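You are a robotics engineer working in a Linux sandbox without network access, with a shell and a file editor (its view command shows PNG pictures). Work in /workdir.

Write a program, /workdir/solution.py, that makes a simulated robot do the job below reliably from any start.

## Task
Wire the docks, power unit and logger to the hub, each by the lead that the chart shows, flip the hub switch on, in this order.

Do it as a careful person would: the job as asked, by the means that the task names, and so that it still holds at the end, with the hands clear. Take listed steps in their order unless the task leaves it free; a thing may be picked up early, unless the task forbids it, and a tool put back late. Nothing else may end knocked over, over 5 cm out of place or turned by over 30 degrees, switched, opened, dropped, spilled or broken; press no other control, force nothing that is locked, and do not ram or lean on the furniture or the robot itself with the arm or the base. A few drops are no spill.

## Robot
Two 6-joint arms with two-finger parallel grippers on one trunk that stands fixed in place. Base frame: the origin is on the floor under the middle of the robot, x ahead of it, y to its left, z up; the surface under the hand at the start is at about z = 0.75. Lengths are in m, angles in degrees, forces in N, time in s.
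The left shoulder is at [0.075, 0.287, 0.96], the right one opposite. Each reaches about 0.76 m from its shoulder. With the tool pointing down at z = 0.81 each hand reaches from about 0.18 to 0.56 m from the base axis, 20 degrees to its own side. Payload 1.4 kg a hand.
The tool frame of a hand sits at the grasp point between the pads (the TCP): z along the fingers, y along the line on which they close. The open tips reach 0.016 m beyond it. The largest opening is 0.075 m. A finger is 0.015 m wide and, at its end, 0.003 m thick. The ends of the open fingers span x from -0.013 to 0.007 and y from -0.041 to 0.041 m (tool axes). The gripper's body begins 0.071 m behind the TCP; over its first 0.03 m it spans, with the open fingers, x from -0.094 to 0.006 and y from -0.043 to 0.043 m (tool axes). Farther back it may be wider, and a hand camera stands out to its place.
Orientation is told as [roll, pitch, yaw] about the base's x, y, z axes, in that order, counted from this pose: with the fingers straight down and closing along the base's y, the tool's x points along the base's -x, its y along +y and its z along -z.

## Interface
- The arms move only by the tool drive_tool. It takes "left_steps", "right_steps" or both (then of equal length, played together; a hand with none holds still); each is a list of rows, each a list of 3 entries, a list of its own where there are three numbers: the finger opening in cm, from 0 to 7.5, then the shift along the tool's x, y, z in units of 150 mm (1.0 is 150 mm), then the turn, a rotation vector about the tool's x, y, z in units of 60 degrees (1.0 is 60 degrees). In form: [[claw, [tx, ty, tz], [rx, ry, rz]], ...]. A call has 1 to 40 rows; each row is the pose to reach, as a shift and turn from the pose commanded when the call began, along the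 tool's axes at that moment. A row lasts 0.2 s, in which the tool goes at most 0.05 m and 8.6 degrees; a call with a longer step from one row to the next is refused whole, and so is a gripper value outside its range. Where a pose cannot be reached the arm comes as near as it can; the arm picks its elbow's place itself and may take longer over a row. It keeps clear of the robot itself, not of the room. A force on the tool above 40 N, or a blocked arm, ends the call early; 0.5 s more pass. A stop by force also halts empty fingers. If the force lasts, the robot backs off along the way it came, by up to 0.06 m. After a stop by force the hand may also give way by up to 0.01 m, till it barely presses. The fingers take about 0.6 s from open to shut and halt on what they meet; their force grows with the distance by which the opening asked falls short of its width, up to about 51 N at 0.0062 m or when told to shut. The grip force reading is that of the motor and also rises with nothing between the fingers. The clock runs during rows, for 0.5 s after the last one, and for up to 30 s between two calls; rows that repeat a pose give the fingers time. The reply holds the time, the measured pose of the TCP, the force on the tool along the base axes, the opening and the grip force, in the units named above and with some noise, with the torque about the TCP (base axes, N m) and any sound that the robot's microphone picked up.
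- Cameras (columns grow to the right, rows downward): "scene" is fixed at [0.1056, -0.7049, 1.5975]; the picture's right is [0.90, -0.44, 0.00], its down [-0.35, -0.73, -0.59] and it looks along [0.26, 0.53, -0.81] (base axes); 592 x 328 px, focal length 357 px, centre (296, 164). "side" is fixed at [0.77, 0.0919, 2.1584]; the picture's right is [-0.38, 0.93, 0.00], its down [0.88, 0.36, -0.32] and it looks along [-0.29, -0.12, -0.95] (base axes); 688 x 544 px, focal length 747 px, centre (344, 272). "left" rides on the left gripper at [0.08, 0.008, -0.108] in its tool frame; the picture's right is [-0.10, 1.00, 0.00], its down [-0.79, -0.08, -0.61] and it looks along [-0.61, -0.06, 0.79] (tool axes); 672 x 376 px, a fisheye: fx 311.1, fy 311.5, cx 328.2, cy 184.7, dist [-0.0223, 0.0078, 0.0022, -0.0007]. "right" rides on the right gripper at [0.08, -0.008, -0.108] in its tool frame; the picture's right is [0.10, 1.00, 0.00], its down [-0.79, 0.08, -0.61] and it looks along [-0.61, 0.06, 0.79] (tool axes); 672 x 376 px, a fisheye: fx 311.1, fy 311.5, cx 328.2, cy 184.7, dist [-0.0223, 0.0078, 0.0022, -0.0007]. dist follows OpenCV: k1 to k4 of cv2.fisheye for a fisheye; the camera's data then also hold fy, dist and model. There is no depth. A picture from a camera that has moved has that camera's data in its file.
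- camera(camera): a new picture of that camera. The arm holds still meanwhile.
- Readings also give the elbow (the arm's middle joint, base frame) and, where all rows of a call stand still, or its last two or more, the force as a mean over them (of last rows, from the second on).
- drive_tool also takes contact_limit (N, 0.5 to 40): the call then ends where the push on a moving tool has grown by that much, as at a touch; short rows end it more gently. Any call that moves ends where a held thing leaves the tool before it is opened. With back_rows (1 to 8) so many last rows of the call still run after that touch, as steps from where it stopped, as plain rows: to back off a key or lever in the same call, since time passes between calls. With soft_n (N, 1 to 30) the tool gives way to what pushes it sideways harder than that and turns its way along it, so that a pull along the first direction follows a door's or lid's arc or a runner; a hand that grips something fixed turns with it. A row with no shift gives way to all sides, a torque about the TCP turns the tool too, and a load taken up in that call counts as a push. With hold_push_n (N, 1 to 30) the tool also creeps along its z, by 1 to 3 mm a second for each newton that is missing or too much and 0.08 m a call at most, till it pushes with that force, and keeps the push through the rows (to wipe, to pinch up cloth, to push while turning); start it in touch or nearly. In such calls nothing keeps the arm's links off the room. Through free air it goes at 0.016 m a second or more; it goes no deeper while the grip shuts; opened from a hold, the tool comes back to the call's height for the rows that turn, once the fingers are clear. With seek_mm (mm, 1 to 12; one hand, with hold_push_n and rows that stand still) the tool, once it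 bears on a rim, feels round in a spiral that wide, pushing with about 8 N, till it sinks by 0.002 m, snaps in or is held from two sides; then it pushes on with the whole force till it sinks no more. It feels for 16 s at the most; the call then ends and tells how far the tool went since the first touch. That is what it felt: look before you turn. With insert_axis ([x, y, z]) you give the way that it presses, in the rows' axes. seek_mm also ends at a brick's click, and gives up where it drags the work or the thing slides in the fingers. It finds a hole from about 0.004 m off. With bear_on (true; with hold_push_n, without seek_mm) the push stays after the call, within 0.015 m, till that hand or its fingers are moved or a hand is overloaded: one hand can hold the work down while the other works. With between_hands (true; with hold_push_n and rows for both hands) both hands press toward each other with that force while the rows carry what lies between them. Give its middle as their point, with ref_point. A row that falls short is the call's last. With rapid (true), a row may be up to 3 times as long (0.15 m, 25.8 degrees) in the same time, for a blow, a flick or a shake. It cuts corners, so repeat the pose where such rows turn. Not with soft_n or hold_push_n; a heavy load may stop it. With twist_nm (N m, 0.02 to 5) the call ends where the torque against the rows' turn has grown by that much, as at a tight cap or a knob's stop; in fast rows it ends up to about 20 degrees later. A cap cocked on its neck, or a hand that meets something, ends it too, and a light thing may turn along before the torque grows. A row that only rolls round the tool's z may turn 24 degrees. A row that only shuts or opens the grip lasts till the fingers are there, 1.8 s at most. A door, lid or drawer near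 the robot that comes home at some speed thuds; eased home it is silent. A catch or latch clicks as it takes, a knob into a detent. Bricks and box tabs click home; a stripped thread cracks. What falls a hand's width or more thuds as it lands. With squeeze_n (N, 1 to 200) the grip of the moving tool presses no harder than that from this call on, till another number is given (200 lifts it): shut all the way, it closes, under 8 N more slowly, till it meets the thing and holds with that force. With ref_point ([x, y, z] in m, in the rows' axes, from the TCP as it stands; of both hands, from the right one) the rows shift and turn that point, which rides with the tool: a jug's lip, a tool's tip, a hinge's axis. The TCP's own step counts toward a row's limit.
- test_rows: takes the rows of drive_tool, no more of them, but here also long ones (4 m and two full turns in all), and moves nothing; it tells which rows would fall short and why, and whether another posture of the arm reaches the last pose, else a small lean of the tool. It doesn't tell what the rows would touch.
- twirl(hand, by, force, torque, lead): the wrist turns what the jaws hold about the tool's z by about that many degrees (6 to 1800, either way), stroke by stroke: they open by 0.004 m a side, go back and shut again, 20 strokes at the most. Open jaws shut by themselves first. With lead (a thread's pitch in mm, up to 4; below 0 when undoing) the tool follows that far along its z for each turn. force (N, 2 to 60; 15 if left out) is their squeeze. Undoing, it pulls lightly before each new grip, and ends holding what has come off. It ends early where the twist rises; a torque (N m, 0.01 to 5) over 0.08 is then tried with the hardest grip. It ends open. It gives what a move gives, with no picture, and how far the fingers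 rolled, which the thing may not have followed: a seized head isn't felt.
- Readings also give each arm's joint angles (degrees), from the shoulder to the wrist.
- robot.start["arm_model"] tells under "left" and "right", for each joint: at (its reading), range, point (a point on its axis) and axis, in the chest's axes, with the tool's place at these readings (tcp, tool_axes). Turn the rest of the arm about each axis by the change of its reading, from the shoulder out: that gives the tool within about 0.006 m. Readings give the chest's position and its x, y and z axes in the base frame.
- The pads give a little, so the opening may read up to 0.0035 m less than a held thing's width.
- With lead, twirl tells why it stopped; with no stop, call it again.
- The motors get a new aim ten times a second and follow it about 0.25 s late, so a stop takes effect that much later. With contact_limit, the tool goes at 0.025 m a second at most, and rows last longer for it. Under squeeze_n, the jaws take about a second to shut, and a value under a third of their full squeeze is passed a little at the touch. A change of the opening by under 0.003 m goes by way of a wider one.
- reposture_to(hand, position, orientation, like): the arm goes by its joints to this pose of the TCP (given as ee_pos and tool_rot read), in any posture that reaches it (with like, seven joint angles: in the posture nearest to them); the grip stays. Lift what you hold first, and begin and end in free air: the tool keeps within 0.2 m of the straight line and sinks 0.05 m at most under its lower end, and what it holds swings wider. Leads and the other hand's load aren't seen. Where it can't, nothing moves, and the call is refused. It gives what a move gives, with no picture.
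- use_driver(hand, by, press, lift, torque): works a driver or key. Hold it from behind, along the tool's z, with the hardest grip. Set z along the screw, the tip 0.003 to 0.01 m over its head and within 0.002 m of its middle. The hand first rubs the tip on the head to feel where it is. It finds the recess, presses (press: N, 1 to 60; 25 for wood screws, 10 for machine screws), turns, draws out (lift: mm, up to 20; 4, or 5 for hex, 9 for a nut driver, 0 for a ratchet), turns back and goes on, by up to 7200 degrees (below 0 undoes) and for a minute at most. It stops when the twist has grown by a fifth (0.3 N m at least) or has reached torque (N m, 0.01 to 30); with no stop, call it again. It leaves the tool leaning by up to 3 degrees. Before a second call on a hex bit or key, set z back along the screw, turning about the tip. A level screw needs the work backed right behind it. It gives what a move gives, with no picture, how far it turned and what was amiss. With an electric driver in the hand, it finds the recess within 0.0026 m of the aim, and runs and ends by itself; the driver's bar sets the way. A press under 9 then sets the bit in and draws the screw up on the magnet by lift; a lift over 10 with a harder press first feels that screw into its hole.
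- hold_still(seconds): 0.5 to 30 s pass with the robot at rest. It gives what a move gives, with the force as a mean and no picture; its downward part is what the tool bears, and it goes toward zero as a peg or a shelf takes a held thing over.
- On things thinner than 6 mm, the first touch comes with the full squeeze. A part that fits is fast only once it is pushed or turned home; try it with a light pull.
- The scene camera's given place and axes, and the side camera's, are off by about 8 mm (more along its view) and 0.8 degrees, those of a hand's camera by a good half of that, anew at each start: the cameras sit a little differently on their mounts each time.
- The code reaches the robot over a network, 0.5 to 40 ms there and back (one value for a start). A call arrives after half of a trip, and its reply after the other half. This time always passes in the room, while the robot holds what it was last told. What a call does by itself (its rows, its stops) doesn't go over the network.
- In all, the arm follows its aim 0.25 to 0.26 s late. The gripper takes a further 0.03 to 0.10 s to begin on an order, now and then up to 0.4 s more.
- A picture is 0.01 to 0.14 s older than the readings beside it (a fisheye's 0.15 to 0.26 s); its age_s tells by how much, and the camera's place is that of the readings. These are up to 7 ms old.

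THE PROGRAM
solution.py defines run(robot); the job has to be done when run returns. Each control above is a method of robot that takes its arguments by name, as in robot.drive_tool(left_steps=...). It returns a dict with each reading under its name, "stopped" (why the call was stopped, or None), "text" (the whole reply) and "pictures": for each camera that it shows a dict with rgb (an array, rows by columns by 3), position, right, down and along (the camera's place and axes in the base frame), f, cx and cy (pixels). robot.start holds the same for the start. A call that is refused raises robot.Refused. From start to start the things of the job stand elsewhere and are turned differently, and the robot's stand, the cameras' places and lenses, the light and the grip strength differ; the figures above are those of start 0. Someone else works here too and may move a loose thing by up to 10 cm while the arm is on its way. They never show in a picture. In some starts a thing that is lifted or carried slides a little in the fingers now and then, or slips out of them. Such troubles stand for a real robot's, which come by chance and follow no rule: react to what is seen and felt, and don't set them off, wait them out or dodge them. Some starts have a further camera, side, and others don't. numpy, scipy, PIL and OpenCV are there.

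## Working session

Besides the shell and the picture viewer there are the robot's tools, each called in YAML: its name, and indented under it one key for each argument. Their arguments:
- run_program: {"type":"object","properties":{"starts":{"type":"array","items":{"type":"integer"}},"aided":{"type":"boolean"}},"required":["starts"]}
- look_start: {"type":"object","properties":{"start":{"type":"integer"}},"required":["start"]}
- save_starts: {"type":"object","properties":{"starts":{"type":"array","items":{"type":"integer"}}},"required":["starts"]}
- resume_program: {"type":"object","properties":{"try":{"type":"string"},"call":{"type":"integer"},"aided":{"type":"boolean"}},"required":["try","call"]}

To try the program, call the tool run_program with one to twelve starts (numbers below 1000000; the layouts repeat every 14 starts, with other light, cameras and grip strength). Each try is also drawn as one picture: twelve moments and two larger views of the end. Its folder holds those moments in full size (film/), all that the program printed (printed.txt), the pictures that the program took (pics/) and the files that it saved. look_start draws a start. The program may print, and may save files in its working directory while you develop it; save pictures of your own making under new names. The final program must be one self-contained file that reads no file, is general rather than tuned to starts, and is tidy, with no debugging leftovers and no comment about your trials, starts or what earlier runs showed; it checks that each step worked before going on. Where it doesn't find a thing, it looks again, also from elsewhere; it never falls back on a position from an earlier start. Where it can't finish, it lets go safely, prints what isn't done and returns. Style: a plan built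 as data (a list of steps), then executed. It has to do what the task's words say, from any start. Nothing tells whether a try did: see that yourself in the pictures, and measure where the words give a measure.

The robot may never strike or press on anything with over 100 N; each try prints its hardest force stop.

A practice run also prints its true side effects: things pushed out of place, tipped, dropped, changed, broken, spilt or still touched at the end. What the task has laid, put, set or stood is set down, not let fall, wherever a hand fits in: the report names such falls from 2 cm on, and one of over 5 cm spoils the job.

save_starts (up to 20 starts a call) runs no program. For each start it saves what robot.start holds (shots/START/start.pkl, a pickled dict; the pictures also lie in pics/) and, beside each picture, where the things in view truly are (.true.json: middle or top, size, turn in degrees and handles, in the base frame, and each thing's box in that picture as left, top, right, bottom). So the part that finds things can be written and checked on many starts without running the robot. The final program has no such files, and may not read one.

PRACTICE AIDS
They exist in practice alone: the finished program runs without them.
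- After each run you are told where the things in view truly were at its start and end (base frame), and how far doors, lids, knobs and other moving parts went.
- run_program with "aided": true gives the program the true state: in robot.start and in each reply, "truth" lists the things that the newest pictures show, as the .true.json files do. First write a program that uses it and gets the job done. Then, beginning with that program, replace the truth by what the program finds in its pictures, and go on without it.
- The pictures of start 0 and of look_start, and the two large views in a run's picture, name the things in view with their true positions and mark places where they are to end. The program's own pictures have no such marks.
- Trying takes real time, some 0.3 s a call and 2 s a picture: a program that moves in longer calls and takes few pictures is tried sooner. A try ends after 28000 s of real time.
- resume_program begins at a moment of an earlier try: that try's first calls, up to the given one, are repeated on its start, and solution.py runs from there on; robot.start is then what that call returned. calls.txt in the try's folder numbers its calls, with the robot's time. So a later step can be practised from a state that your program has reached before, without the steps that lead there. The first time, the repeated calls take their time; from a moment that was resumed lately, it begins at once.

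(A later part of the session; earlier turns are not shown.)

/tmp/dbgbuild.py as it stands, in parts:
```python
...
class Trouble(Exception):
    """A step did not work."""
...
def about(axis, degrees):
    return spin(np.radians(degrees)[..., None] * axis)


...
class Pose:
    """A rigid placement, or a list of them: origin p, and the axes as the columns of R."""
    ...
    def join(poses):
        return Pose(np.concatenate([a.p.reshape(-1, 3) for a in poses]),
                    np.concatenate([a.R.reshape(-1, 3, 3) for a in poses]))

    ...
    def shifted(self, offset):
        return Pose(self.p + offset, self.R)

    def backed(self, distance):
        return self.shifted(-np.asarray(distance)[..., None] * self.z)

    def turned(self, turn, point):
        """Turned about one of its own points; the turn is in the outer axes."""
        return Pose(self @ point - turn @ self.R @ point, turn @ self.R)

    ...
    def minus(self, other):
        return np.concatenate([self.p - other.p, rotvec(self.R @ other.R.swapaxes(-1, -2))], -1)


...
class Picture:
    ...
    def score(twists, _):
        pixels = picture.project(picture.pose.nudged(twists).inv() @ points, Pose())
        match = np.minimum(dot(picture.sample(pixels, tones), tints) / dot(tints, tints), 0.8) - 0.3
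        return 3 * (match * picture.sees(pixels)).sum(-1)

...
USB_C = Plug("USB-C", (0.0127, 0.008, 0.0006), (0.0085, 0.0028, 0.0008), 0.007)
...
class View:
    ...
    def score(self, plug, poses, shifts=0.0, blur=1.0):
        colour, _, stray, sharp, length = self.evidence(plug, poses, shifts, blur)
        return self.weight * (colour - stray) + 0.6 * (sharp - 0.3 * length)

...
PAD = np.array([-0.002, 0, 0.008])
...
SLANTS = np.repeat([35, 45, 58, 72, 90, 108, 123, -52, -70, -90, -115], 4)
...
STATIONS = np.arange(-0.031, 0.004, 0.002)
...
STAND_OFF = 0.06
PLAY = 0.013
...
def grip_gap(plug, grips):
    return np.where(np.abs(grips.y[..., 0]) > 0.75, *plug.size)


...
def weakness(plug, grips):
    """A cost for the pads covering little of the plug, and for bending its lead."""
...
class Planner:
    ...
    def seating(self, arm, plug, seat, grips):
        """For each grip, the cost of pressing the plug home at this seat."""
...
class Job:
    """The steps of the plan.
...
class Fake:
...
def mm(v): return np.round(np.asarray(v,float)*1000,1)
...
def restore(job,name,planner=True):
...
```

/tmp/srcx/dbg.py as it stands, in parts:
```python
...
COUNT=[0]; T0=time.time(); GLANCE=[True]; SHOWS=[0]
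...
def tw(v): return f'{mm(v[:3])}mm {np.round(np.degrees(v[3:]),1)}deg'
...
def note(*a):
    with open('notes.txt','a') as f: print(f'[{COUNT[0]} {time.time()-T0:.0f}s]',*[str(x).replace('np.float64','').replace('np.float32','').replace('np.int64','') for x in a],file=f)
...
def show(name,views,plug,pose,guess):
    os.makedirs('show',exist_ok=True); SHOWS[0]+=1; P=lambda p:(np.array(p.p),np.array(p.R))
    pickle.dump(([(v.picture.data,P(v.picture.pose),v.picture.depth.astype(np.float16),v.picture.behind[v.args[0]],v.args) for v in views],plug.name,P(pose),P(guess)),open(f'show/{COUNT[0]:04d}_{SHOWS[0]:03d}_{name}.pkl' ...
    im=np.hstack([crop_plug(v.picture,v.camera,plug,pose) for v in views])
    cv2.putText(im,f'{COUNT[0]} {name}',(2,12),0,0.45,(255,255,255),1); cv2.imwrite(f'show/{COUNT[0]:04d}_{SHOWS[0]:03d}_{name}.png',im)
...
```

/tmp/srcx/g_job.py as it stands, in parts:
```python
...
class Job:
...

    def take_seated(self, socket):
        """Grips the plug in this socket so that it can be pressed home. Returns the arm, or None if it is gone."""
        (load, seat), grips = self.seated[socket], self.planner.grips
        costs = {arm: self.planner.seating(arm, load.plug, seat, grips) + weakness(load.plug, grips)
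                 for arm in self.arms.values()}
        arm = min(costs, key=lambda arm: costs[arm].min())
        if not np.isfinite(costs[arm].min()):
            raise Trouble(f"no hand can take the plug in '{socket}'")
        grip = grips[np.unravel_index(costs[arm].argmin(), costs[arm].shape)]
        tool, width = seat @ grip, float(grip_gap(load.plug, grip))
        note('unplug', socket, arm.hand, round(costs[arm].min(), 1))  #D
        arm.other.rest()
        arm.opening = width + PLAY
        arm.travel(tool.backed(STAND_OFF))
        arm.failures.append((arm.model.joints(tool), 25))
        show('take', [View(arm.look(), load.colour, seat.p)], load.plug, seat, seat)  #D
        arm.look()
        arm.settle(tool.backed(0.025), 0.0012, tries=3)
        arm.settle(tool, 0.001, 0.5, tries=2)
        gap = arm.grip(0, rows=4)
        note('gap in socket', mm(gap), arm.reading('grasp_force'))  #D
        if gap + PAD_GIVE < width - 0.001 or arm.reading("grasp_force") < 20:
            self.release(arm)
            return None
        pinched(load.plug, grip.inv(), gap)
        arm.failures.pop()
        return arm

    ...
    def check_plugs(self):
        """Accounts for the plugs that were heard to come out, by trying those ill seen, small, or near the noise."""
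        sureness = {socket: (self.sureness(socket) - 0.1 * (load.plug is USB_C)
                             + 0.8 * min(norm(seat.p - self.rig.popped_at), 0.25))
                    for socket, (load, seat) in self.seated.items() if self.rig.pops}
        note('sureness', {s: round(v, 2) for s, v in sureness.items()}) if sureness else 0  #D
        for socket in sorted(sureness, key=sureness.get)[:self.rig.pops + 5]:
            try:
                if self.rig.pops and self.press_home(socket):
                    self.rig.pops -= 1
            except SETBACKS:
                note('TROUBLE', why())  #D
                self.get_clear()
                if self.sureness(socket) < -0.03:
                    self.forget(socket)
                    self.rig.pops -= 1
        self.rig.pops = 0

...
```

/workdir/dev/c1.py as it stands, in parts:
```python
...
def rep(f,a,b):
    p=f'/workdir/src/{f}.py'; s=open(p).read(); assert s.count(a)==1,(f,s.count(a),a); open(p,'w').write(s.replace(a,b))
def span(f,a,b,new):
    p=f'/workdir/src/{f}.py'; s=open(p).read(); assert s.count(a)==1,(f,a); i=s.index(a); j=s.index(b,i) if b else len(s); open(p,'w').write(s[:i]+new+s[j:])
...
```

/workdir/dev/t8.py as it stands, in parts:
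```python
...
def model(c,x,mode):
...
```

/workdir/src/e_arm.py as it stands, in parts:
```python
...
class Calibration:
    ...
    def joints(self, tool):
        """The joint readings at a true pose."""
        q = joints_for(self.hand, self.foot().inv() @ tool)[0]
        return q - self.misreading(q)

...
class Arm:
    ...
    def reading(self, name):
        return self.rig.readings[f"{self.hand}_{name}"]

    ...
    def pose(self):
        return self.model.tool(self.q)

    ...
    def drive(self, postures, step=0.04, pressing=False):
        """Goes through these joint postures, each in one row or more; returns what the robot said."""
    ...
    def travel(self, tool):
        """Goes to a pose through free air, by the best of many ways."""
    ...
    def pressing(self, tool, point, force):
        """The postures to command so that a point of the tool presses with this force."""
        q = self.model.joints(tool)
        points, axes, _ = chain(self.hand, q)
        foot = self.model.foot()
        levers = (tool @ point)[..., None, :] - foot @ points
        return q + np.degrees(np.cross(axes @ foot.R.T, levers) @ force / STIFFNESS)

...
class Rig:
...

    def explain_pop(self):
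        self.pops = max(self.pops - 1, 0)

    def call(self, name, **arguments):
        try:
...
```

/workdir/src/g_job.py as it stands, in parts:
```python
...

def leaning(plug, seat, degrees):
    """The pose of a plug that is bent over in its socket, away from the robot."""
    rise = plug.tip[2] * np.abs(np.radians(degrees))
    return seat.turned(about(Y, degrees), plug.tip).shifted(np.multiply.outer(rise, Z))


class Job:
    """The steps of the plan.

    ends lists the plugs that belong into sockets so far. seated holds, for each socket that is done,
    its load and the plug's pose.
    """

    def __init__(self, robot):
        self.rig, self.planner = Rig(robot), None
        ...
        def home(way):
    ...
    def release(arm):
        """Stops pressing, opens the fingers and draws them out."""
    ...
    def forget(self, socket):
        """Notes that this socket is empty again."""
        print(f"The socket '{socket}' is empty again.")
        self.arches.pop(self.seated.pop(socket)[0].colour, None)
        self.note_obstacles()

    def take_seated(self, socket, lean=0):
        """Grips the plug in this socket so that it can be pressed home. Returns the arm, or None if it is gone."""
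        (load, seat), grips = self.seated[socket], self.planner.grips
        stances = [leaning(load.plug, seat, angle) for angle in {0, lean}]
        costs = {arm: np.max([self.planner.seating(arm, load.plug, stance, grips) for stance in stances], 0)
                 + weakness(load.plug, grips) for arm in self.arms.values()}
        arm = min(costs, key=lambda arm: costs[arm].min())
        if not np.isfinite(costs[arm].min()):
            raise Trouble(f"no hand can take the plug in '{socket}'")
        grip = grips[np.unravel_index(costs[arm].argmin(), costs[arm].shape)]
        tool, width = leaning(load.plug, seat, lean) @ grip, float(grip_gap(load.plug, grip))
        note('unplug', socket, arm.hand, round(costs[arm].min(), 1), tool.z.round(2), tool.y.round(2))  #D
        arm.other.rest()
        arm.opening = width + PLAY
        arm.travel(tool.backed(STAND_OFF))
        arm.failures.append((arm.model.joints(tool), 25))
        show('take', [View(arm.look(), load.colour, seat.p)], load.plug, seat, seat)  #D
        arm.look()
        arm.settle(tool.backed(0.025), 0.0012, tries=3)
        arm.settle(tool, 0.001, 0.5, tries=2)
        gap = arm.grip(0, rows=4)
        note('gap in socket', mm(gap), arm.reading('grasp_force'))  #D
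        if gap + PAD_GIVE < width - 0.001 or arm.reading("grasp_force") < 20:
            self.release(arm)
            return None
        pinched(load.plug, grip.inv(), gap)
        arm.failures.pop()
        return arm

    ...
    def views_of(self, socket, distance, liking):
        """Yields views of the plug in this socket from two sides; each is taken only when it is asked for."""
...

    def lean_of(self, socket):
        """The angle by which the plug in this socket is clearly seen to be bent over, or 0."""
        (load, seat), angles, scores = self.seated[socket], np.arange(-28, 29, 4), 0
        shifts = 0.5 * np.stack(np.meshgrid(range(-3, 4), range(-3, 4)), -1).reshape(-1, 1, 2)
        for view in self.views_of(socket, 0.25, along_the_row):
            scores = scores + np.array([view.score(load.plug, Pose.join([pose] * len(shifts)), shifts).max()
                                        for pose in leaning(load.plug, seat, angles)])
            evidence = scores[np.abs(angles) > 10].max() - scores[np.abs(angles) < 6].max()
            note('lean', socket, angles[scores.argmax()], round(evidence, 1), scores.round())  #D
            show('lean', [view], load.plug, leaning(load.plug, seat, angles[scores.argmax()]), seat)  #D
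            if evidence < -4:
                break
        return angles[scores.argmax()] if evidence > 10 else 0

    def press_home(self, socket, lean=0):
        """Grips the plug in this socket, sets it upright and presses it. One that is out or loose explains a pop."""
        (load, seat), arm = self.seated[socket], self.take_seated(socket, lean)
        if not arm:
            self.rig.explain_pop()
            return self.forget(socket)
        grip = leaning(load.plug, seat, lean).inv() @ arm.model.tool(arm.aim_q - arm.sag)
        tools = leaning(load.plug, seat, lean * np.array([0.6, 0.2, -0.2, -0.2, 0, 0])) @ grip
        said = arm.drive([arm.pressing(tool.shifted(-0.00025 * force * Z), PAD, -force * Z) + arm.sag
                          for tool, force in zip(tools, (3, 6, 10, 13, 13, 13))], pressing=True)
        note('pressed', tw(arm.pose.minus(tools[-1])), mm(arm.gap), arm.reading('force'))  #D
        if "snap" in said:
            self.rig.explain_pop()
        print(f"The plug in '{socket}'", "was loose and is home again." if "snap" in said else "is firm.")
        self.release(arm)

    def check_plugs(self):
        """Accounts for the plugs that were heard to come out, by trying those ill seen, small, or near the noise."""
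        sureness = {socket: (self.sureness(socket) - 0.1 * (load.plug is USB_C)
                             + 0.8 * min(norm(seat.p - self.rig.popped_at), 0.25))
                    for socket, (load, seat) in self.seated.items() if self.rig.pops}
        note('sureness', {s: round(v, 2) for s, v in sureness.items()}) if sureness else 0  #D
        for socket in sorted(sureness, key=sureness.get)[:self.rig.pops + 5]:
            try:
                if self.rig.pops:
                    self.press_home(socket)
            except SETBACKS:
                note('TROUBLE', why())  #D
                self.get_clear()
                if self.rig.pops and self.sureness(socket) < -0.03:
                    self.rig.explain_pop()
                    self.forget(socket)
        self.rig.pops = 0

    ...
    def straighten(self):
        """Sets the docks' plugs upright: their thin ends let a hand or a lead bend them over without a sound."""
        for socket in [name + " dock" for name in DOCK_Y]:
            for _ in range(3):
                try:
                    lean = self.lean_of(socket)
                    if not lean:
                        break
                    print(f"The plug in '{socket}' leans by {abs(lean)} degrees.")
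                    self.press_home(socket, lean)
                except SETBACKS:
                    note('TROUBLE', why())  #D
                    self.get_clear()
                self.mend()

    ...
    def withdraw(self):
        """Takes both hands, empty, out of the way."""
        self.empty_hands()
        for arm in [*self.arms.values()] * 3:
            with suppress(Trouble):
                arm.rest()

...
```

View /workdir/view/a.png

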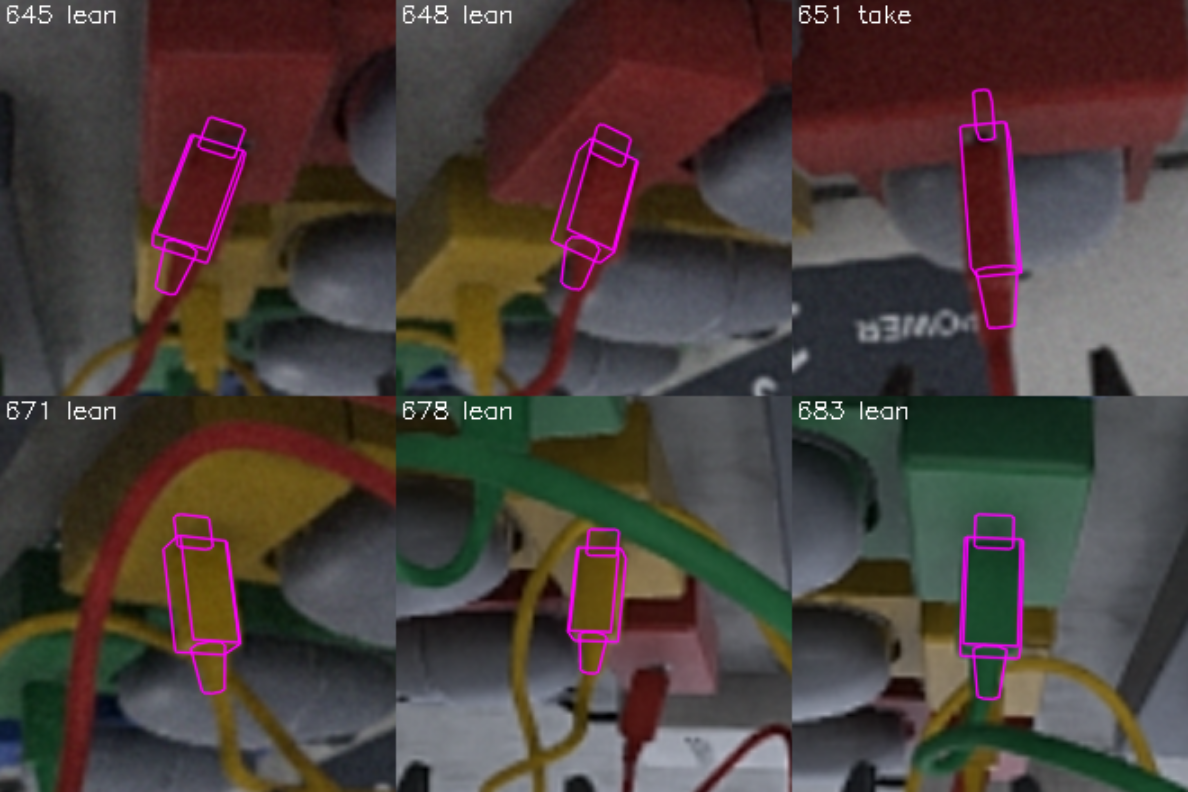

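```bash
cd /workdir; cat src/f_plan.py
```

```text
# ---------------------------------------------------------------- choosing grips
# A plug lies flat but goes in upright, and a hand cannot lean that far at the table. So it is
# mostly passed from hand to hand: one holds the front of its body, the other the rear.
# A grip is the tool's pose in the plug's frame.

SLANTS = np.repeat([35, 45, 58, 72, 90, 108, 123, -52, -70, -90, -115], 4)
TURNS = about(Z, np.tile([0, 90, 180, 270], len(SLANTS) // 4)) @ about(Y, -SLANTS)
STATIONS = np.arange(-0.031, 0.004, 0.002)
CENTRE = len(STATIONS) // 2
PAD_OUTLINE = ConvexHull([corner[:2] for corner in Hand.END + Hand.KINK]).equations
STAND_OFF = 0.06
PLAY = 0.013
SNUG = 0.004
HANDOVER_COST = 2.0
ROUND_PICK_COST = 4.0  # a round plug tends to turn in a grip that was taken on the table
TAUT = 0.26
SURVEY = np.array([[-0.16, y, 0] for y in (0, 0.2, -0.2, 0.36, -0.36)] + [[0.03, y, 0] for y in (0, 0.25, -0.25)])


def grip_gap(plug, grips):
    return np.where(np.abs(grips.y[..., 0]) > 0.75, *plug.size)


def contact(plug, grips):
    """Points on the two sides that face the pads, in the tool's frame, and which of them the pads cover."""
    across, along = np.meshgrid(np.linspace(-0.42, 0.42, 6), np.linspace(-BODY + 0.0005, -0.0005, 25))
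    sides = [np.stack([s + 0 * across, across], -1) for s in (0.5, -0.5)]
    wide, thin = (np.concatenate([np.dstack([side[..., ::order] * plug.size, along]).reshape(-1, 3) for side in sides])
                  for order in (1, -1))
    points = grips.inv() @ np.where((np.abs(grips.y[..., 0]) > 0.75)[..., None, None], wide, thin)
    return points, (points[..., ::2] @ PAD_OUTLINE[:, :2].T + PAD_OUTLINE[:, 2]).max(-1) < 0


def weakness(plug, grips):
    """A cost for the pads covering little of the plug, and for bending its lead."""
    covered = contact(plug, grips)[1]
    share = covered.reshape(covered.shape[:-1] + (2, -1)).mean(-1).min(-1)
    area = share * BODY * np.sqrt(0.009 * (plug.size.sum() - grip_gap(plug, grips)))
    slant = degrees_between(grips.z, Z)
    return np.where(area > 35e-6, (70e-6 / (area + 1e-9)) ** 2 + (np.maximum(60 - slant, 0) / 30) ** 2, np.inf)


def hand_points(tools, gaps):
    shape = hand_shape(0)
    return tools @ (shape.points + shape.sides * Y * np.asarray(gaps)[..., None, None] / 2)


def above_table(tools, openings):
    """The tool poses, lifted as far as needed to keep the fingers out of the table."""
    tips = tools @ (np.array([[x, s, z] for x, z, _ in Hand.END + Hand.KINK for s in (0.5, -0.5)])
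                    * np.stack(np.broadcast_arrays(1, np.asarray(openings) + 0.004, 1), -1)[..., None, :])
    return tools.shifted(np.maximum(-tips[..., 2].min(-1), 0)[..., None] * Z)


def clearance(tools, gaps, boxes):
    """The hand's distance from the table and the devices, less what its turn may be off by."""
    points, lever = hand_points(tools, gaps), norm(hand_shape(0).points - PAD)
    above = np.where(lever > 0.04, points[..., 2], 1)
    return (np.minimum(above, box_distance(points, boxes[boxes[:, 5] > 0.01])) - 0.04 * lever).min(-1)


def off_trunk(arm, tools, gaps):
    """A cost for a hand close to the trunk, where it truly is or where the robot reads it to be."""
    places = arm.rig.base().inv() @ tools, chain(arm.hand, arm.model.joints(tools))[2]
    room = np.min([box_distance(hand_points(place, gaps), TRUNK[:1]).min(-1) for place in places], 0)
    return np.where(room > 0.005, (np.maximum(0.014 - room, 0) / 0.003) ** 2, np.inf)


def hands_apart(plug, one, two):
    """The least distance between two hands on one plug, while either comes or goes; two holds many grips."""
    least = np.inf
    for still, moving in ((one, two), (two, one)):
        shut, other = (float(np.ravel(grip_gap(plug, grip))[0]) - 0.001 for grip in (still, moving))
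        for gap, back in ((other, 0), (other + PLAY, 0), (other + PLAY, 0.015), (other + PLAY, 0.04)):
            between = still.inv() @ moving.backed(back)
            for place, a, b in ((between, shut, gap), (between.inv(), gap, shut)):
                points = (place @ hand_shape(b).points).astype(np.float32)
                least = np.minimum(least, (hand_shape(a).distance(points) - 0.05 * norm(points - PAD)).min(-1))
    return least


def squeeze(apart):
    return np.where(apart > 0.0005, (np.maximum(0.004 - apart, 0) / 0.002) ** 2, np.inf)


def cramp(room):
    return np.where(room > 3, (8 / np.maximum(room, 3)) ** 2, np.inf)


class Load:
    """A plug to be put into one of these sockets.

    spot is where it is thought to be on the bench, and pose where it is in the hand that holds it.
    far is the other end of its lead, which is either fast in a socket or trails over the table.
    twist is how far the lead has been twisted since the plug was picked up, and moves how often it was moved since.
    doubt is how unsure pose is, and suspect says that the other hand did not find the plug there.
    strikes are places at which the plug was sought in vain.
    """

    def __init__(self, rig, colour, plug, sockets):
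        self.rig, self.colour, self.plug, self.sockets, self.socket = rig, colour, plug, sockets, sockets[0]
        self.spot, self.pose, self.far, self.fast = SURVEY[0], None, None, False
        self.twist, self.moves, self.doubt, self.suspect = 0.0, 0, 2, False
        self.strikes = NOWHERE

    @property
    def seats(self):
        """The plug's poses in the socket."""
        return Pose(SOCKETS[self.socket], about(Z, np.arange(0, 360, 15 if self.plug.round else 180)) @ DOWN)

    def strike(self, spot, times):
        self.strikes = np.vstack([self.strikes] + [spot] * times)

    def may_lie_at(self, spots):
        near = not self.fast or norm(spots - self.far) < CORD + 0.01
        return (near & (np.abs(spots[..., 0] + 0.06) < 0.27) & (np.abs(spots[..., 1]) < FENCE)
                & (box_distance(spots, self.rig.boxes[self.rig.boxes[:, 5] > 0.01]) > 0.002)
                & ((norm(spots[..., None, :2] - self.strikes[:, :2]) < 0.015).sum(-1) < 3))

    def sunk(self, pose):
        """Whether the plug's tip is down in the socket at this pose."""
        return norm(pose @ self.plug.tip - SOCKETS[self.socket] + 0.012 * Z) < 0.011

    def follow(self, pose):
        """Notes where the plug is now, and the likely course of its lead."""
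        rear, self.spot = pose @ CORD_END, pose.p * [1, 1, 0]
        if not self.fast:
            away = (-pose.z if self.far is None else self.far - rear) * [1, 1, 0]
            self.far = rear * [1, 1, 0] + unit(away) * min(norm(away), np.sqrt(max(TAUT ** 2 - rear[2] ** 2, 1e-4)))
        self.rig.lead = slack_lead(rear, -pose.z, self.far, Z if self.fast else unit((rear - self.far) * [1, 1, 0]))[3:]

    def strain(self, poses):
        """A cost for the plug nearing anything, and for its lead getting taut or being dragged."""
        middles = poses @ MIDDLE
        near = 0.04 - np.minimum(middles[..., 2], box_distance(middles, self.rig.boxes))
        span = norm(poses @ (CORD_END - 0.025 * Z) - self.far - 0.025 * Z) + 0.05
        pull = np.maximum(span - CORD + 0.04, 0)
        return 10 * (np.maximum(near, 0) / 0.025) ** 3 + (10 * (pull / 0.04) ** 2 if self.fast else 4 * pull)

    def twists(self, poses):
        """The lead's twist with the plug at these poses, but for a constant and for whole turns of the arm."""
        along = unit((poses.p - self.far) * [1, 1, 0])
        untwisted = shortest_turn(along, poses.z) * shortest_turn(Z, along)
        rest = (untwisted.inv() * poses.rotation()).as_quat()
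        return np.degrees(2 * np.arctan2(rest[..., 2], rest[..., 3]))

    def kink(self, twist):
        """A cost for twist, which makes the lead throw loops."""
        return np.minimum((twist / 120) ** 4, 15) * (1 if self.fast else 0.25)


class Planner:
    """Finds the cheapest chain of grips from where a plug is to its socket.

    The grips stand in a table with a row for each turn and a column for each station along the plug.
    places are poses of the plug in free air, at which it may pass from hand to hand.
    """

    def __init__(self, rig):
        self.rig, self.blocks = rig, {}
        self.places = Pose(RANDOM.uniform([-0.2, -0.15, 0.09], [-0.05, 0.22, 0.22], (5000, 3)),
                           Rotation.random(5000, random_state=RANDOM).as_matrix())
        self.grips = Pose(STATIONS[:, None] * Z - (TURNS @ PAD)[:, None], TURNS[:, None])
        self.reach = {hand: [self.reach_with(arm, grip) for grip in self.grips[:, CENTRE]]
                      for hand, arm in rig.arms.items()}

    def reach_with(self, arm, grip):
        """For each of the places: the cost of holding the plug there with this grip, and the arm's winding."""
        return self.hold_cost(arm, self.places @ grip), arm.winding(self.places, grip)

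    @staticmethod
    def hold_cost(arm, tools):
        """The cost of a hand being at these poses, and of backing away from them."""
        cost = cramp(np.minimum(arm.model.room(tools), arm.model.room(tools.backed(STAND_OFF))))
        fine = np.isfinite(cost)
        for back in (0, STAND_OFF) if fine.any() else ():
            cost[fine] += 0.5 * arm.risk(arm.model.joints(tools[fine].backed(back)), alone=True)
        return cost

    def picks(self, arm, load, pose, pictures):
        """Ways to pick the plug up: cost, row and column of the grip, tool pose, the plug's width and the play."""
        plug, count = load.plug, 12000
        rows = RANDOM.choice(np.flatnonzero(np.abs(SLANTS) > 50), count)
        columns = RANDOM.integers(len(STATIONS), size=count)
        level = Pose.from_axes(pose.p, np.cross(Z, pose.z) * np.sign(np.cross(Z, pose.z) @ pose.x + 1e-9), pose.z)
        roll = np.degrees(np.arctan2(level.x @ pose.y, level.x @ pose.x))
        rough = RANDOM.random((2, count)) < 0.4
        rolls = wrapped(roll, 90) * (1 if plug.round else RANDOM.random(count) ** 0.3)
        slips = rough[0] * RANDOM.normal(0, 14, count)
        skews = rough[1] * RANDOM.normal(0, 25, count)
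        tools = pose.turned(about(Z, skews) @ about(pose.z, rolls + slips), MIDDLE) @ self.grips[rows, columns]
        slants = np.degrees(np.arctan2(tools.x @ pose.z, tools.z @ pose.z))
        costs = ((slips / 40 if plug.round else (rolls + slips) / 16) ** 2 + (skews / 18) ** 2
                 + ((slants - SLANTS[rows]) / 5) ** 2 + cramp(arm.model.room(tools)))
        keep = np.flatnonzero(np.isfinite(costs) & (tools.z[:, 2] < -0.4) & (np.abs(tools.y[:, 2]) < 0.6))[:2500]
        if not len(keep):
            return None
        rows, columns, costs, tools = rows[keep], columns[keep], costs[keep], tools[keep]
        points, covered = contact(plug, pose.inv() @ tools)
        widths, plays = 2 * (np.abs(points[..., 1]) * covered).max(1), RANDOM.choice([0.007, 0.01, 0.015], len(keep))
        coming = above_table(tools, widths + plays)
        costs = (costs + (0.015 - plays) / 0.008 + weakness(plug, pose.inv() @ above_table(tools, widths + SNUG))
                 + self.hold_cost_near(arm, coming, widths + plays, self.rig.lead))
        fine = np.isfinite(costs)
        for back in (0, STAND_OFF) if fine.any() else ():
            costs[fine] += off_trunk(arm, coming[fine].backed(back), (widths + plays)[fine])
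        landing = np.array([[x, s, 0.013] for x in (-0.012, -0.003, 0.006) for s in (-0.5, -0.38, 0.38, 0.5)])
        spots = coming @ (landing * np.stack([1 + 0 * plays, widths + plays + 0.005, 1 + 0 * plays], -1)[:, None])
        others = [[picture.sample(picture.project(spots), picture.likeness(colour)) for picture in pictures]
                  for colour in DOCK_Y if colour != load.colour]
        return costs + np.min(others, 1).max(0).sum(-1), rows, columns, tools, widths, plays

    def hold_cost_near(self, arm, tools, gaps, lead=NOWHERE):
        """As hold_cost, for a hand that works close to the table or the devices."""
        cost = cramp(np.minimum(arm.model.room(tools), arm.model.room(tools.backed(STAND_OFF))))
        fine = np.isfinite(cost)
        if fine.any():
            tools, gaps = tools[fine], np.broadcast_to(gaps, cost.shape)[fine]
            room = np.minimum(*(clearance(tools.backed(back), gaps, self.rig.boxes) for back in (0, 0.02)))
            cost[fine] += (np.where(room > -0.001, (np.maximum(0.005 - room, 0) / 0.003) ** 2, np.inf)
                           + arm.crowding(arm.model.joints(tools), lead)
                           + 0.3 * arm.risk(arm.model.joints(tools.backed(STAND_OFF)), True, lead))
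        return cost

    def seating(self, arm, plug, seat, grips):
        """For each grip, the cost of pressing the plug home at this seat."""
        slants = np.degrees(np.arctan2(grips.x[..., 2], grips.z[..., 2]))
        costs, usable = np.full(slants.shape, np.inf), (slants > 20) & (slants < 71)
        if usable.any():
            tools = seat @ grips[usable]
            give = np.abs(arm.pressing(tools, PAD, -14 * Z) - arm.model.joints(tools)).max(-1)
            costs[usable] = (self.hold_cost_near(arm, tools, grip_gap(plug, grips[usable]) + 0.009)
                             + cramp(arm.model.room(tools.shifted(0.04 * Z)))
                             + (np.maximum(give - 6, 0) / (1.8 if plug is USB_B else 2.5)) ** 2)
        return costs

    def block(self, plug, grips, one, two):
        """The cost of nearness between the hands, for all stations of two rows of grips."""
        key = plug.name, one, two
        if key not in self.blocks or len(TURNS) in key:
            count = len(STATIONS)
            shifts = np.arange(1 - count, count)
            apart, far = np.zeros(len(shifts)), np.abs(shifts) > 3
            apart[far] = hands_apart(plug, grips[one, 0], grips[two, 0].shifted(0.002 * shifts[far, None] * Z))
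            self.blocks[key] = squeeze(apart)[np.arange(count) - np.arange(count)[:, None] + count - 1]
        return self.blocks[key]

    def meeting(self, giver, grips, rough, detour):
        """The best pose of the plug for passing it between these two grips, and its cost."""
        twists = RANDOM.normal(size=(8, 30, 6)) * ([0.02] * 3 + [0.15] * 3)
        places = Pose.join([self.places[np.argsort(rough)[:30]].nudged(twists * np.linspace(0, 1, 8)[:, None, None])])
        costs, balls = detour(places), []
        for arm, grip in zip((giver, giver.other), grips):
            costs = costs + self.hold_cost(arm, places @ grip)
            balls.append([arm.balls(arm.model.joints(places @ grip.backed(back))) for back in (0, STAND_OFF)])
        for one, two in ((0, 0), (0, 1), (1, 0)):
            for (middles, radii), others in ((balls[0][one], balls[1][two]), (balls[1][two], balls[0][one])):
                gap = (ball_distance(middles[:, Arm.WRIST_BALLS], *others) - radii[Arm.WRIST_BALLS]).min(-1)
                costs = costs + 3 * (np.maximum(0.035 - gap, 0) / 0.03) ** 3
        return costs.min(), places[costs.argmin()]

    def plan(self, load, pose, holder=None, pictures=()):
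        """The next move for a plug at this pose, lying or held, or None: a dict with the arm and what it needs.

        The table of grips gets a row for the present grip. Then all its rows are listed a second time,
        for the same grips with one more whole turn in the lead.
        """
        plug, arms, size = load.plug, self.rig.arms, len(TURNS) + 1
        held = load.pose.inv() if holder else self.grips[0, CENTRE]
        extra = held.shifted((STATIONS - STATIONS[CENTRE])[:, None] * Z)
        grips = Pose(np.concatenate([self.grips.p, extra.p[None]]), np.concatenate([self.grips.R, extra.R[None]]))
        weak = weakness(plug, grips)
        weak[-1] = np.where((np.arange(len(STATIONS)) == CENTRE) & bool(holder), min(weak[-1, CENTRE], 4), np.inf)
        weak = np.vstack([weak, weak])
        offset = load.twist - load.twists(pose) - (holder.winding(pose, held) if holder else 0)

        def twists(poses, winding):
            twist = np.abs(wrapped(offset + load.twists(poses) + winding, 720))
            return np.concatenate([twist, 360 - twist])

        def detour(places):
            turns = places.angle_to(pose) + np.min([places.angle_to(seat) for seat in load.seats], 0)
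            return (load.strain(places) + 0.5 * load.kink(wrapped(offset + load.twists(places))) + (turns / 200) ** 2
                    + 4 * norm(places.p - pose.p) + 2 * norm(places.p - load.seats.p[0]))

        starts, reach, seatings = {}, {}, {}
        for hand, arm in arms.items():
            costs, windings = np.swapaxes(self.reach[hand] + [self.reach_with(arm, held)], 0, 1)
            reach[hand] = np.where(twists(self.places, windings) < 180, np.vstack([costs, costs]), np.inf)
            seatings[hand] = weak + [np.tile(self.seating(arm, plug, seat, grips), (2, 1))
                                     + load.kink(twists(seat, arm.winding(seat, grips[:, CENTRE])))[:, None]
                                     for seat in load.seats]
            if arm is holder:
                starts[hand] = weak[-1, [CENTRE]], [size - 1], [CENTRE]
            elif not holder and (picks := self.picks(arm, load, pose, pictures)):
                costs, rows, columns, tools = picks[:4]
                taken = tools @ grips[rows, columns].inv()
                wound = twists(taken, arm.winding(taken, grips[rows, columns]))[:len(rows)] > 180
                starts[hand] = costs, rows + size * wound, *picks[2:]
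        detours = detour(self.places)
        meets = {"left": np.array([(row + detours + reach["right"]).min(1) for row in reach["left"]])}
        meets["right"] = meets["left"].T
        covered = contact(plug, grips)[1].reshape(size, len(STATIONS), 2, 25, 6).any((2, 4))
        ahead = covered.argmax(-1)[:, :, None, None] > 24 - covered[..., ::-1].argmax(-1)
        ahead[-1] = True
        near = np.tile(np.where(ahead | ahead.transpose(2, 3, 0, 1), np.float32(0), np.float32(np.inf)), (2, 1, 2, 1))
        blocked, met = set(), {}
        for _ in range(400):
            to_go = [{hand: seatings[hand].min(0) for hand in HANDS}]
            for _ in range(2):
                to_go.append({hand: ((near + (to_go[-1][OTHER[hand]] + weak).astype(np.float32)).min(3)
                                     + meets[hand][:, None]).min(2) + HANDOVER_COST for hand in HANDS})
            totals = {(passes, hand): start[0] + to_go[passes][hand][start[1], start[2]]
                      + ROUND_PICK_COST * (plug.round and not holder and not passes)
                      for passes in range(3) for hand, start in starts.items()}
            if not totals or min(total.min() for total in totals.values()) > 40:
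                break
            passes, first = min(totals, key=lambda key: totals[key].min())
            choice, known, chain = totals[passes, first].argmin(), len(blocked) + len(met), []
            hand, row, column = first, starts[first][1][choice], starts[first][2][choice]
            for left in range(passes - 1, -1, -1):
                onward = to_go[left][OTHER[hand]] + weak + meets[hand][row][:, None]
                next_row, next_column = np.unravel_index((near[row, column] + onward).argmin(), weak.shape)
                one, two, key = row % size, next_row % size, (row, next_row)[::SIDE[hand]]
                if (one, two) not in blocked:
                    blocked |= {(one, two), (two, one)}
                    block = self.block(plug, grips, one, two)
                    near[one::size, :, two::size], near[two::size, :, one::size] = block[:, None], block.T[:, None]
                elif key not in met:
                    meets["left"][key], met[key] = self.meeting(
                        arms[hand], (grips[one, column], grips[two, next_column]),
                        detours + reach[hand][row] + reach[OTHER[hand]][next_row], detour)
                chain.append({"place": met.get(key), "grips": grips[two], "station": next_column,
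                              "onward": onward[next_row]})
                chain[-1]['say'] = (hand, (np.r_[SLANTS, 0][one], one % 4, mm(STATIONS[column])), (np.r_[SLANTS, 0][two], two % 4, mm(STATIONS[next_column])), near[row, column][next_row, next_column].round(1), meets[hand][row, next_row].round(1), weak[next_row, next_column].round(1))  #D
                hand, row, column = OTHER[hand], next_row, next_column
            if len(blocked) + len(met) == known:
                seat = load.seats[seatings[hand][:, row, column].argmin()]
                move = {"arm": arms[first], "passes": chain, "seat": seat}
                move.update(zip(("tool", "width", "play"), (values[choice] for values in starts[first][3:])))
                note('plan', first, passes, round(totals[passes, first].min(), 1), 'start', round(starts[first][0][choice], 1), 'seat', round(seatings[hand][:, row, column].min(), 1), 'twist', round(load.twist), round(twists(move["seat"], arms[hand].winding(move["seat"], grips[:, CENTRE]))[row]), len(blocked) // 2, len(met), *[str(c['say']) for c in chain])  #D
                return move
        note('no plan', len(blocked) // 2, len(met), {k: round(v.min(), 1) for k, v in totals.items()})  #D
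        return None
```

```bash
cd /workdir/dev; cat > ln5.py <<'E'
from rb import *
job=S.Job(S.Fake(31)); S.restore(job,'/workdir/runs/038_start31/state_12_1260.pkl')
g=job.planner.grips
for s in [c+' dock' for c in S.DOCK_Y]:
    load,seat=job.seated[s]
    for arm in job.arms.values():
        c0=job.planner.seating(arm,load.plug,seat,g); c1=job.planner.seating(arm,load.plug,S.leaning(load.plug,seat,-20),g)
        w=S.weakness(load.plug,g)
        print(s,arm.hand)
        for r in range(16):
            if np.isfinite(c0[r]).any():
                t=seat@g[r,0]
                f=lambda v:' '.join('%3.0f'%min(x,99) if np.isfinite(x) else '  -' for x in v)
                print('   ',S.SLANTS[r],t.z.round(2),t.y.round(1),'|',f(c0[r]+w[r]),'|',f(c1[r]+w[r]))
print(S.mm(S.STATIONS))
E
timeout 300 python3 ln5.py
```

```text
red dock left
    35 [ 0.57  0.   -0.82] [0. 1. 0.] |   -   6   5   4   4   4   4   4   4   6   -   -   -   -   -   -   -   - |   -  12  11  10  10  10  10  10  10  11  13   -   -   -   -   -   -   -
    45 [ 0.71  0.   -0.71] [0. 1. 0.] |   -   8   7   7   7   7   7   7   7   9   -   -   -   -   -   -   -   - |   -  16  16  18   -   -   -   -   -   -   -   -   -   -   -   -   -   -
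    45 [ 0.   -0.71 -0.71] [1. 0. 0.] |   -  13  12  11  10   9   9   8   8  10   -   -   -   -   -   -   -   - |   -   -   -   -   -   -   -   -   -   -   -   -   -   -   -   -   -   -
    58 [ 0.85  0.   -0.53] [0. 1. 0.] |   -  12  11  11  11  11  11  11  11  12   -   -   -   -   -   -   -   - |   -   -   -   -   -   -   -   -   -   -   -   -   -   -   -   -   -   -
red dock right
    58 [ 0.85  0.   -0.53] [0. 1. 0.] |   -   8   7   7   7   6   6   6   7   8   -   -   -   -   -   -   -   - |   -   -   -   -   -   -   -   -   -   -   -   -   -   -   -   -   -   -
yellow dock left
    35 [ 0.57  0.   -0.82] [0. 1. 0.] |   -   7   6   6   6   6   6   6   6   7   -   -   -   -   -   -   -   - |   -  10   9   9   9   9   9   9   9  10  12   -   -   -   -   -   -   -
    45 [ 0.71  0.   -0.71] [0. 1. 0.] |   -   7   6   6   6   6   6   6   6   8   -   -   -   -   -   -   -   - |   -  14  14  16   -   -   -   -   -   -   -   -   -   -   -   -   -   -
    58 [ 0.85  0.   -0.53] [0. 1. 0.] |   -  11  10   9   9   9   9   9  10  11   -   -   -   -   -   -   -   - |   -   -   -   -   -   -   -   -   -   -   -   -   -   -   -   -   -   -
    58 [ 0.   -0.85 -0.53] [1. 0. 0.] |   -   9  10  10  10  10   -   -   -   -   -   -   -   -   -   -   -   - |   -   -   -   -   -   -   -   -   -   -   -   -   -   -   -   -   -   -
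yellow dock right
    35 [ 0.57  0.   -0.82] [0. 1. 0.] |   -   7   6   6   5   5   5   5   5   7   -   -   -   -   -   -   -   - |   -  10   9   9   8   8   8   8   8   9  11   -   -   -   -   -   -   -
    45 [-0.    0.71 -0.71] [-1. -0.  0.] |   -   9   8   8   7   7   7   6   7   8   -   -   -   -   -   -   -   - |   -   -   -   -   -   -   -   -   -   -   -   -   -   -   -   -   -   -
    45 [ 0.71  0.   -0.71] [0. 1. 0.] |   -   7   6   6   6   6   5   5   6   8   -   -   -   -   -   -   -   - |   -  13  14  15   -   -   -   -   -   -   -   -   -   -   -   -   -   -
    58 [ 0.85  0.   -0.53] [0. 1. 0.] |   -  10   9   9   8   8   8   8   9  11   -   -   -   -   -   -   -   - |   -   -   -   -   -   -   -   -   -   -   -   -   -   -   -   -   -   -
green dock left
    58 [ 0.85  0.   -0.53] [0. 1. 0.] |   -   9   8   8   8   8   8   8   8   9   -   -   -   -   -   -   -   - |   -   -   -   -   -   -   -   -   -   -   -   -   -   -   -   -   -   -
green dock right
    35 [-0.    0.57 -0.82] [-1. -0.  0.] |   -   9   8   7   7   6   6   6   6   8   -   -   -   -   -   -   -   - |   -   -   -   -   -   -   -   -   -   -   -   -   -   -   -   -   -   -
    35 [ 0.57  0.   -0.82] [0. 1. 0.] |   -   7   6   5   5   5   5   5   5   7   -   -   -   -   -   -   -   - |   -  12  11  11  10  10  10  10  10  11  13   -   -   -   -   -   -   -
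    45 [-0.    0.71 -0.71] [-1. -0.  0.] |   -   6   5   5   5   5   5   5   5   7   -   -   -   -   -   -   -   - |   -   -   -   -   -   -   -   -   -   -   -   -   -   -   -   -   -   -
    45 [ 0.71  0.   -0.71] [0. 1. 0.] |   -   8   7   7   6   6   6   6   7   8   -   -   -   -   -   -   -   - |   -  16  17  18   -   -   -   -   -   -   -   -   -   -   -   -   -   -
    58 [-0.    0.85 -0.53] [-1. -0.  0.] |   -  10  10  11  11  11   -   -   -   -   -   -   -   -   -   -   -   - |   -   -   -   -   -   -   -   -   -   -   -   -   -   -   -   -   -   -
    58 [ 0.85  0.   -0.53] [0. 1. 0.] |   -  12  11  11  11  11  10  11  11  13   -   -   -   -   -   -   -   - |   -   -   -   -   -   -   -   -   -   -   -   -   -   -   -   -   -   -
blue dock left
blue dock right
    35 [-0.    0.57 -0.82] [-1. -0.  0.] |   -   7   6   5   5   5   5   5   5   6   -   -   -   -   -   -   -   - |   -   -   -   -   -   -   -   -   -   -   -   -   -   -   -   -   -   -
    35 [ 0.57  0.   -0.82] [0. 1. 0.] |   -   6   5   4   4   4   4   4   4   6   -   -   -   -   -   -   -   - |   -  13  12  11  11  11  11  11  11  12  14   -   -   -   -   -   -   -
    45 [-0.    0.71 -0.71] [-1. -0.  0.] |   -   5   5   4   4   4   4   4   4   6   -   -   -   -   -   -   -   - |   -   -   -   -   -   -   -   -   -   -   -   -   -   -   -   -   -   -
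    45 [ 0.71  0.   -0.71] [0. 1. 0.] |   -   9   8   8   7   7   7   7   8   9   -   -   -   -   -   -   -   - |   -  18  18  20   -   -   -   -   -   -   -   -   -   -   -   -   -   -
    58 [ 0.85  0.   -0.53] [0. 1. 0.] |   -  14  13  12  12  12  12  12  12  14   -   -   -   -   -   -   -   - |   -   -   -   -   -   -   -   -   -   -   -   -   -   -   -   -   -   -
[-31. -29. -27. -25. -23. -21. -19. -17. -15. -13. -11.  -9.  -7.  -5.  -3.  -1.   1.   3.]
```

```bash
cd /workdir/dev; cat > c17.py <<'E'
from c1 import *
span(G,'    def take_seated(self, socket, lean=0):','''        note('unplug', socket''','''    def take_seated(self, socket):
        """Grips the plug in this socket so that it can be pressed home. Returns the arm, or None if it is not felt.

        A dock's plug may lean. Fingers that open wide and close on its narrow sides set it upright.
        """
        (load, seat), grips = self.seated[socket], self.planner.grips
        widths, play = grip_gap(load.plug, grips), PLAY + 0.014 * (load.plug is USB_C)
        handicap = weakness(load.plug, grips) + 20 * (load.plug is USB_C) * (widths < load.plug.size[0])
        costs = {arm: self.planner.seating(arm, load.plug, seat, grips, play - 0.004) + handicap
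                 for arm in self.arms.values()}
        arm = min(costs, key=lambda arm: costs[arm].min())
        if not np.isfinite(costs[arm].min()):
            raise Trouble(f"no hand can take the plug in '{socket}'")
        grip = grips[np.unravel_index(costs[arm].argmin(), costs[arm].shape)]
        tool, width = seat @ grip, float(grip_gap(load.plug, grip))
''')
rep(G,'''        arm.opening = width + PLAY
        arm.travel(tool.backed(STAND_OFF))
        arm.failures.append((arm.model.joints(tool), 25))
        show('take\'''','''        arm.opening = width + play
        arm.travel(tool.backed(STAND_OFF))
        arm.failures.append((arm.model.joints(tool), 25))
        show('take\'''')
rep(F,'def seating(self, arm, plug, seat, grips):','def seating(self, arm, plug, seat, grips, play=0.009):')
rep(F,'grip_gap(plug, grips[usable]) + 0.009)','grip_gap(plug, grips[usable]) + play)')
span(G,'    def lean_of(self, socket):','    def check_plugs','''    def leans(self, socket):
        """Whether the plug in this socket is clearly seen to be bent over."""
        (load, seat), angles, scores = self.seated[socket], np.arange(-28, 29, 4), 0
        poses = seat.turned(about(Y, angles), load.plug.tip).shifted(np.outer(np.abs(angles), 0.00012 * Z))
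        shifts = 0.5 * np.stack(np.meshgrid(range(-3, 4), range(-3, 4)), -1).reshape(-1, 1, 2)
        for view in self.views_of(socket, 0.25, along_the_row):
            scores += np.array([view.score(load.plug, Pose.join([pose] * len(shifts)), shifts).max() for pose in poses])
            evidence = scores[np.abs(angles) > 10].max() - scores[np.abs(angles) < 6].max()
            note('lean', socket, angles[scores.argmax()], round(evidence, 1), scores.round())  #D
            show('lean', [view], load.plug, poses[scores.argmax()], seat)  #D
            if evidence < -4:
                break
        return evidence > 10

    def press_home(self, socket):
        """Grips the plug in this socket and presses it. One that is gone or loose explains a pop."""
        arm = self.take_seated(socket)
        if arm:
            tool = arm.model.tool(arm.aim_q - arm.sag)
            said = arm.drive([arm.pressing(tool.shifted(-0.00025 * force * Z), PAD, -force * Z) + arm.sag
                              for force in (3, 6, 10, 13, 13)], pressing=True)
            note('pressed', tw(arm.pose.minus(tool)), mm(arm.gap), arm.reading('force'))  #D
            self.rig.pops = max(self.rig.pops - ("snap" in said), 0)
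            print(f"The plug in '{socket}'", "was loose and is home again." if "snap" in said else "is firm.")
            self.release(arm)
        elif self.rig.pops:
            self.rig.pops -= 1
            self.forget(socket)

''')
rep(G,'''                    self.rig.explain_pop()
                    self.forget(socket)''','''                    self.rig.pops -= 1
                    self.forget(socket)''')
rep(A,'''    def explain_pop(self):
        self.pops = max(self.pops - 1, 0)

''','')
span(G,'def leaning(plug, seat, degrees):','class Job:','')
rep(G,'''                    lean = self.lean_of(socket)
                    if not lean:
                        break
                    print(f"The plug in '{socket}' leans by {abs(lean)} degrees.")
                    self.press_home(socket, lean)
''','''                    if not self.leans(socket):
                        break
                    print(f"The plug in '{socket}' leans.")
                    self.press_home(socket)
''')
E
python3 c17.py; cd ..; grep -n "def press_home" -A16 bak/src_12/g_job.py
cat > /tmp/tail.py <<'E'
def run(robot):
    job=Job(robot); restore(job,'/workdir/runs/038_start31/state_6_640.pkl'); COUNT[0]=640
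    lo=job.leans; job.leans=lambda s: lo(s) if s in job.seated else 0
    job.straighten()
    for s in ('yellow dock','green dock'):
        job.press_home(s); job.leans(s)
    job.leans('red dock')
    job.withdraw()
E
cat > dev/ln5.py <<'E'
from rb import *
for st in ('038_start31/state_12_1260.pkl',):
  job=S.Job(S.Fake(31)); S.restore(job,'/workdir/runs/'+st)
  g=job.planner.grips
  for s in [c+' dock' for c in S.DOCK_Y]:
    load,seat=job.seated[s]
    for arm in job.arms.values():
        c=job.planner.seating(arm,load.plug,seat,g,0.023)+S.weakness(load.plug,g)+20*(S.grip_gap(load.plug,g)<0.012)
        i=np.unravel_index(c.argmin(),c.shape); t=seat@g[i]
        print(s,arm.hand,c.min().round(1),t.z.round(2),t.y.round(1),S.mm(S.STATIONS[i[1]]))
E
cd dev; timeout 200 python3 ln5.py; cd ..; cat src/[a-z]_*.py src/dbg.py /tmp/tail.py > solution.py; python3 -c "import solution"
```

```text
611:    def press_home(self, socket):
612-        """Grips the plug in this socket and presses it. Returns whether it had come out, or was loose."""
613-        arm = self.take_seated(socket)
614-        if not arm:
615-            self.forget(socket)
616-            return True
617-        tool = arm.model.tool(arm.aim_q - arm.sag)
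618-        said = arm.drive([arm.pressing(tool.shifted(-0.00025 * force * Z), PAD, -force * Z) + arm.sag
619-                          for force in (3, 6, 10, 13, 13, 13)], pressing=True)
620-        self.release(arm)
621-        print(f"The plug in '{socket}'", "was loose and is home again." if "snap" in said else "is firm.")
622-        return "snap" in said
623-
624-    def check_plugs(self):
625-        """Accounts for the plugs that were heard to come out, by trying those ill seen, small, or near the noise."""
626-        sureness = {socket: (self.sureness(socket) - 0.1 * (load.plug is USB_C)
627-                             + 0.8 * min(norm(seat.p - self.rig.popped_at), 0.25))
red dock left 11.3 [ 0.   -0.71 -0.71] [1. 0. 0.] -19.0
red dock right 26.3 [ 0.85  0.   -0.53] [0. 1. 0.] -17.0
yellow dock left 9.5 [ 0.   -0.85 -0.53] [1. 0. 0.] -29.0
yellow dock right 9.2 [-0.    0.71 -0.71] [-1. -0.  0.] -23.0
green dock left 27.4 [ 0.85  0.   -0.53] [0. 1. 0.] -17.0
green dock right 6.8 [-0.    0.71 -0.71] [-1. -0.  0.] -23.0
blue dock left inf [-0.57  0.   -0.82] [-0. -1.  0.] -31.0
blue dock right 5.8 [-0.    0.71 -0.71] [-1. -0.  0.] -23.0
```

resume_program:
  try: "038_start31"
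  call: 640

```text
start 31: the program ran to its end; ended at 830 s after 122 calls; force stops 0; side effects: none; picture: runs/055_start31/film.png
truly, at the start (base frame, m): red lead middle [0.354, 0.172, 0.752]; red plug middle [0.367, 0.008, 0.754], turned -175.0 degrees; red plug middle [0.34, 0.335, 0.754], turned 5.0 degrees; yellow lead middle [0.245, -0.224, 0.752]; yellow plug middle [0.236, -0.059, 0.754], turned 3.0 degrees; yellow plug middle [0.255, -0.388, 0.754], turned -177.0 degrees; green lead middle [0.319, 0.243, 0.752]; green plug middle [0.339, 0.08, 0.754], turned -166.0 degrees; green plug middle [0.316, 0.406, 0.754], turned 0.0 degrees; blue lead middle [0.319, -0.28, 0.752]; blue plug middle [0.336, -0.116, 0.754], turned -6.0 degrees; blue plug middle [0.301, -0.443, 0.754], turned 174.0 degrees; black lead middle [0.288, 0.192, 0.753]; black plug middle [0.303, 0.027, 0.755], turned -174.0 degrees; black plug middle [0.274, 0.356, 0.755], turned 7.0 degrees; white lead middle [0.409, -0.264, 0.753]
truly, at the end (base frame, m): red lead middle [0.504, 0.069, 0.859]; red plug middle [0.488, 0.011, 0.791], turned 179.0 degrees; red plug middle [0.562, 0.109, 0.793], turned -179.0 degrees; yellow lead middle [0.551, -0.003, 0.82]; yellow plug middle [0.488, -0.023, 0.791], turned -1.0 degrees; yellow plug middle [0.563, 0.01, 0.793], turned 2.0 degrees; green lead middle [0.524, -0.122, 0.843]; green plug middle [0.487, -0.057, 0.791], turned -179.0 degrees; green plug middle [0.563, -0.09, 0.792], turned 179.0 degrees; blue lead middle [0.323, -0.28, 0.752]; blue plug middle [0.336, -0.116, 0.754], turned -6.0 degrees; blue plug middle [0.302, -0.442, 0.754], turned 167.0 degrees; black lead middle [0.287, 0.19, 0.753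]; black plug middle [0.291, 0.025, 0.755], turned 179.0 degrees; black plug middle [0.274, 0.355, 0.755], turned 6.0 degrees; white lead middle [0.41, -0.259, 0.753]
The plug in 'red dock' leans.
The plug in 'red dock' is firm.
The plug in 'yellow dock' is firm.
The plug in 'green dock' is firm.
```

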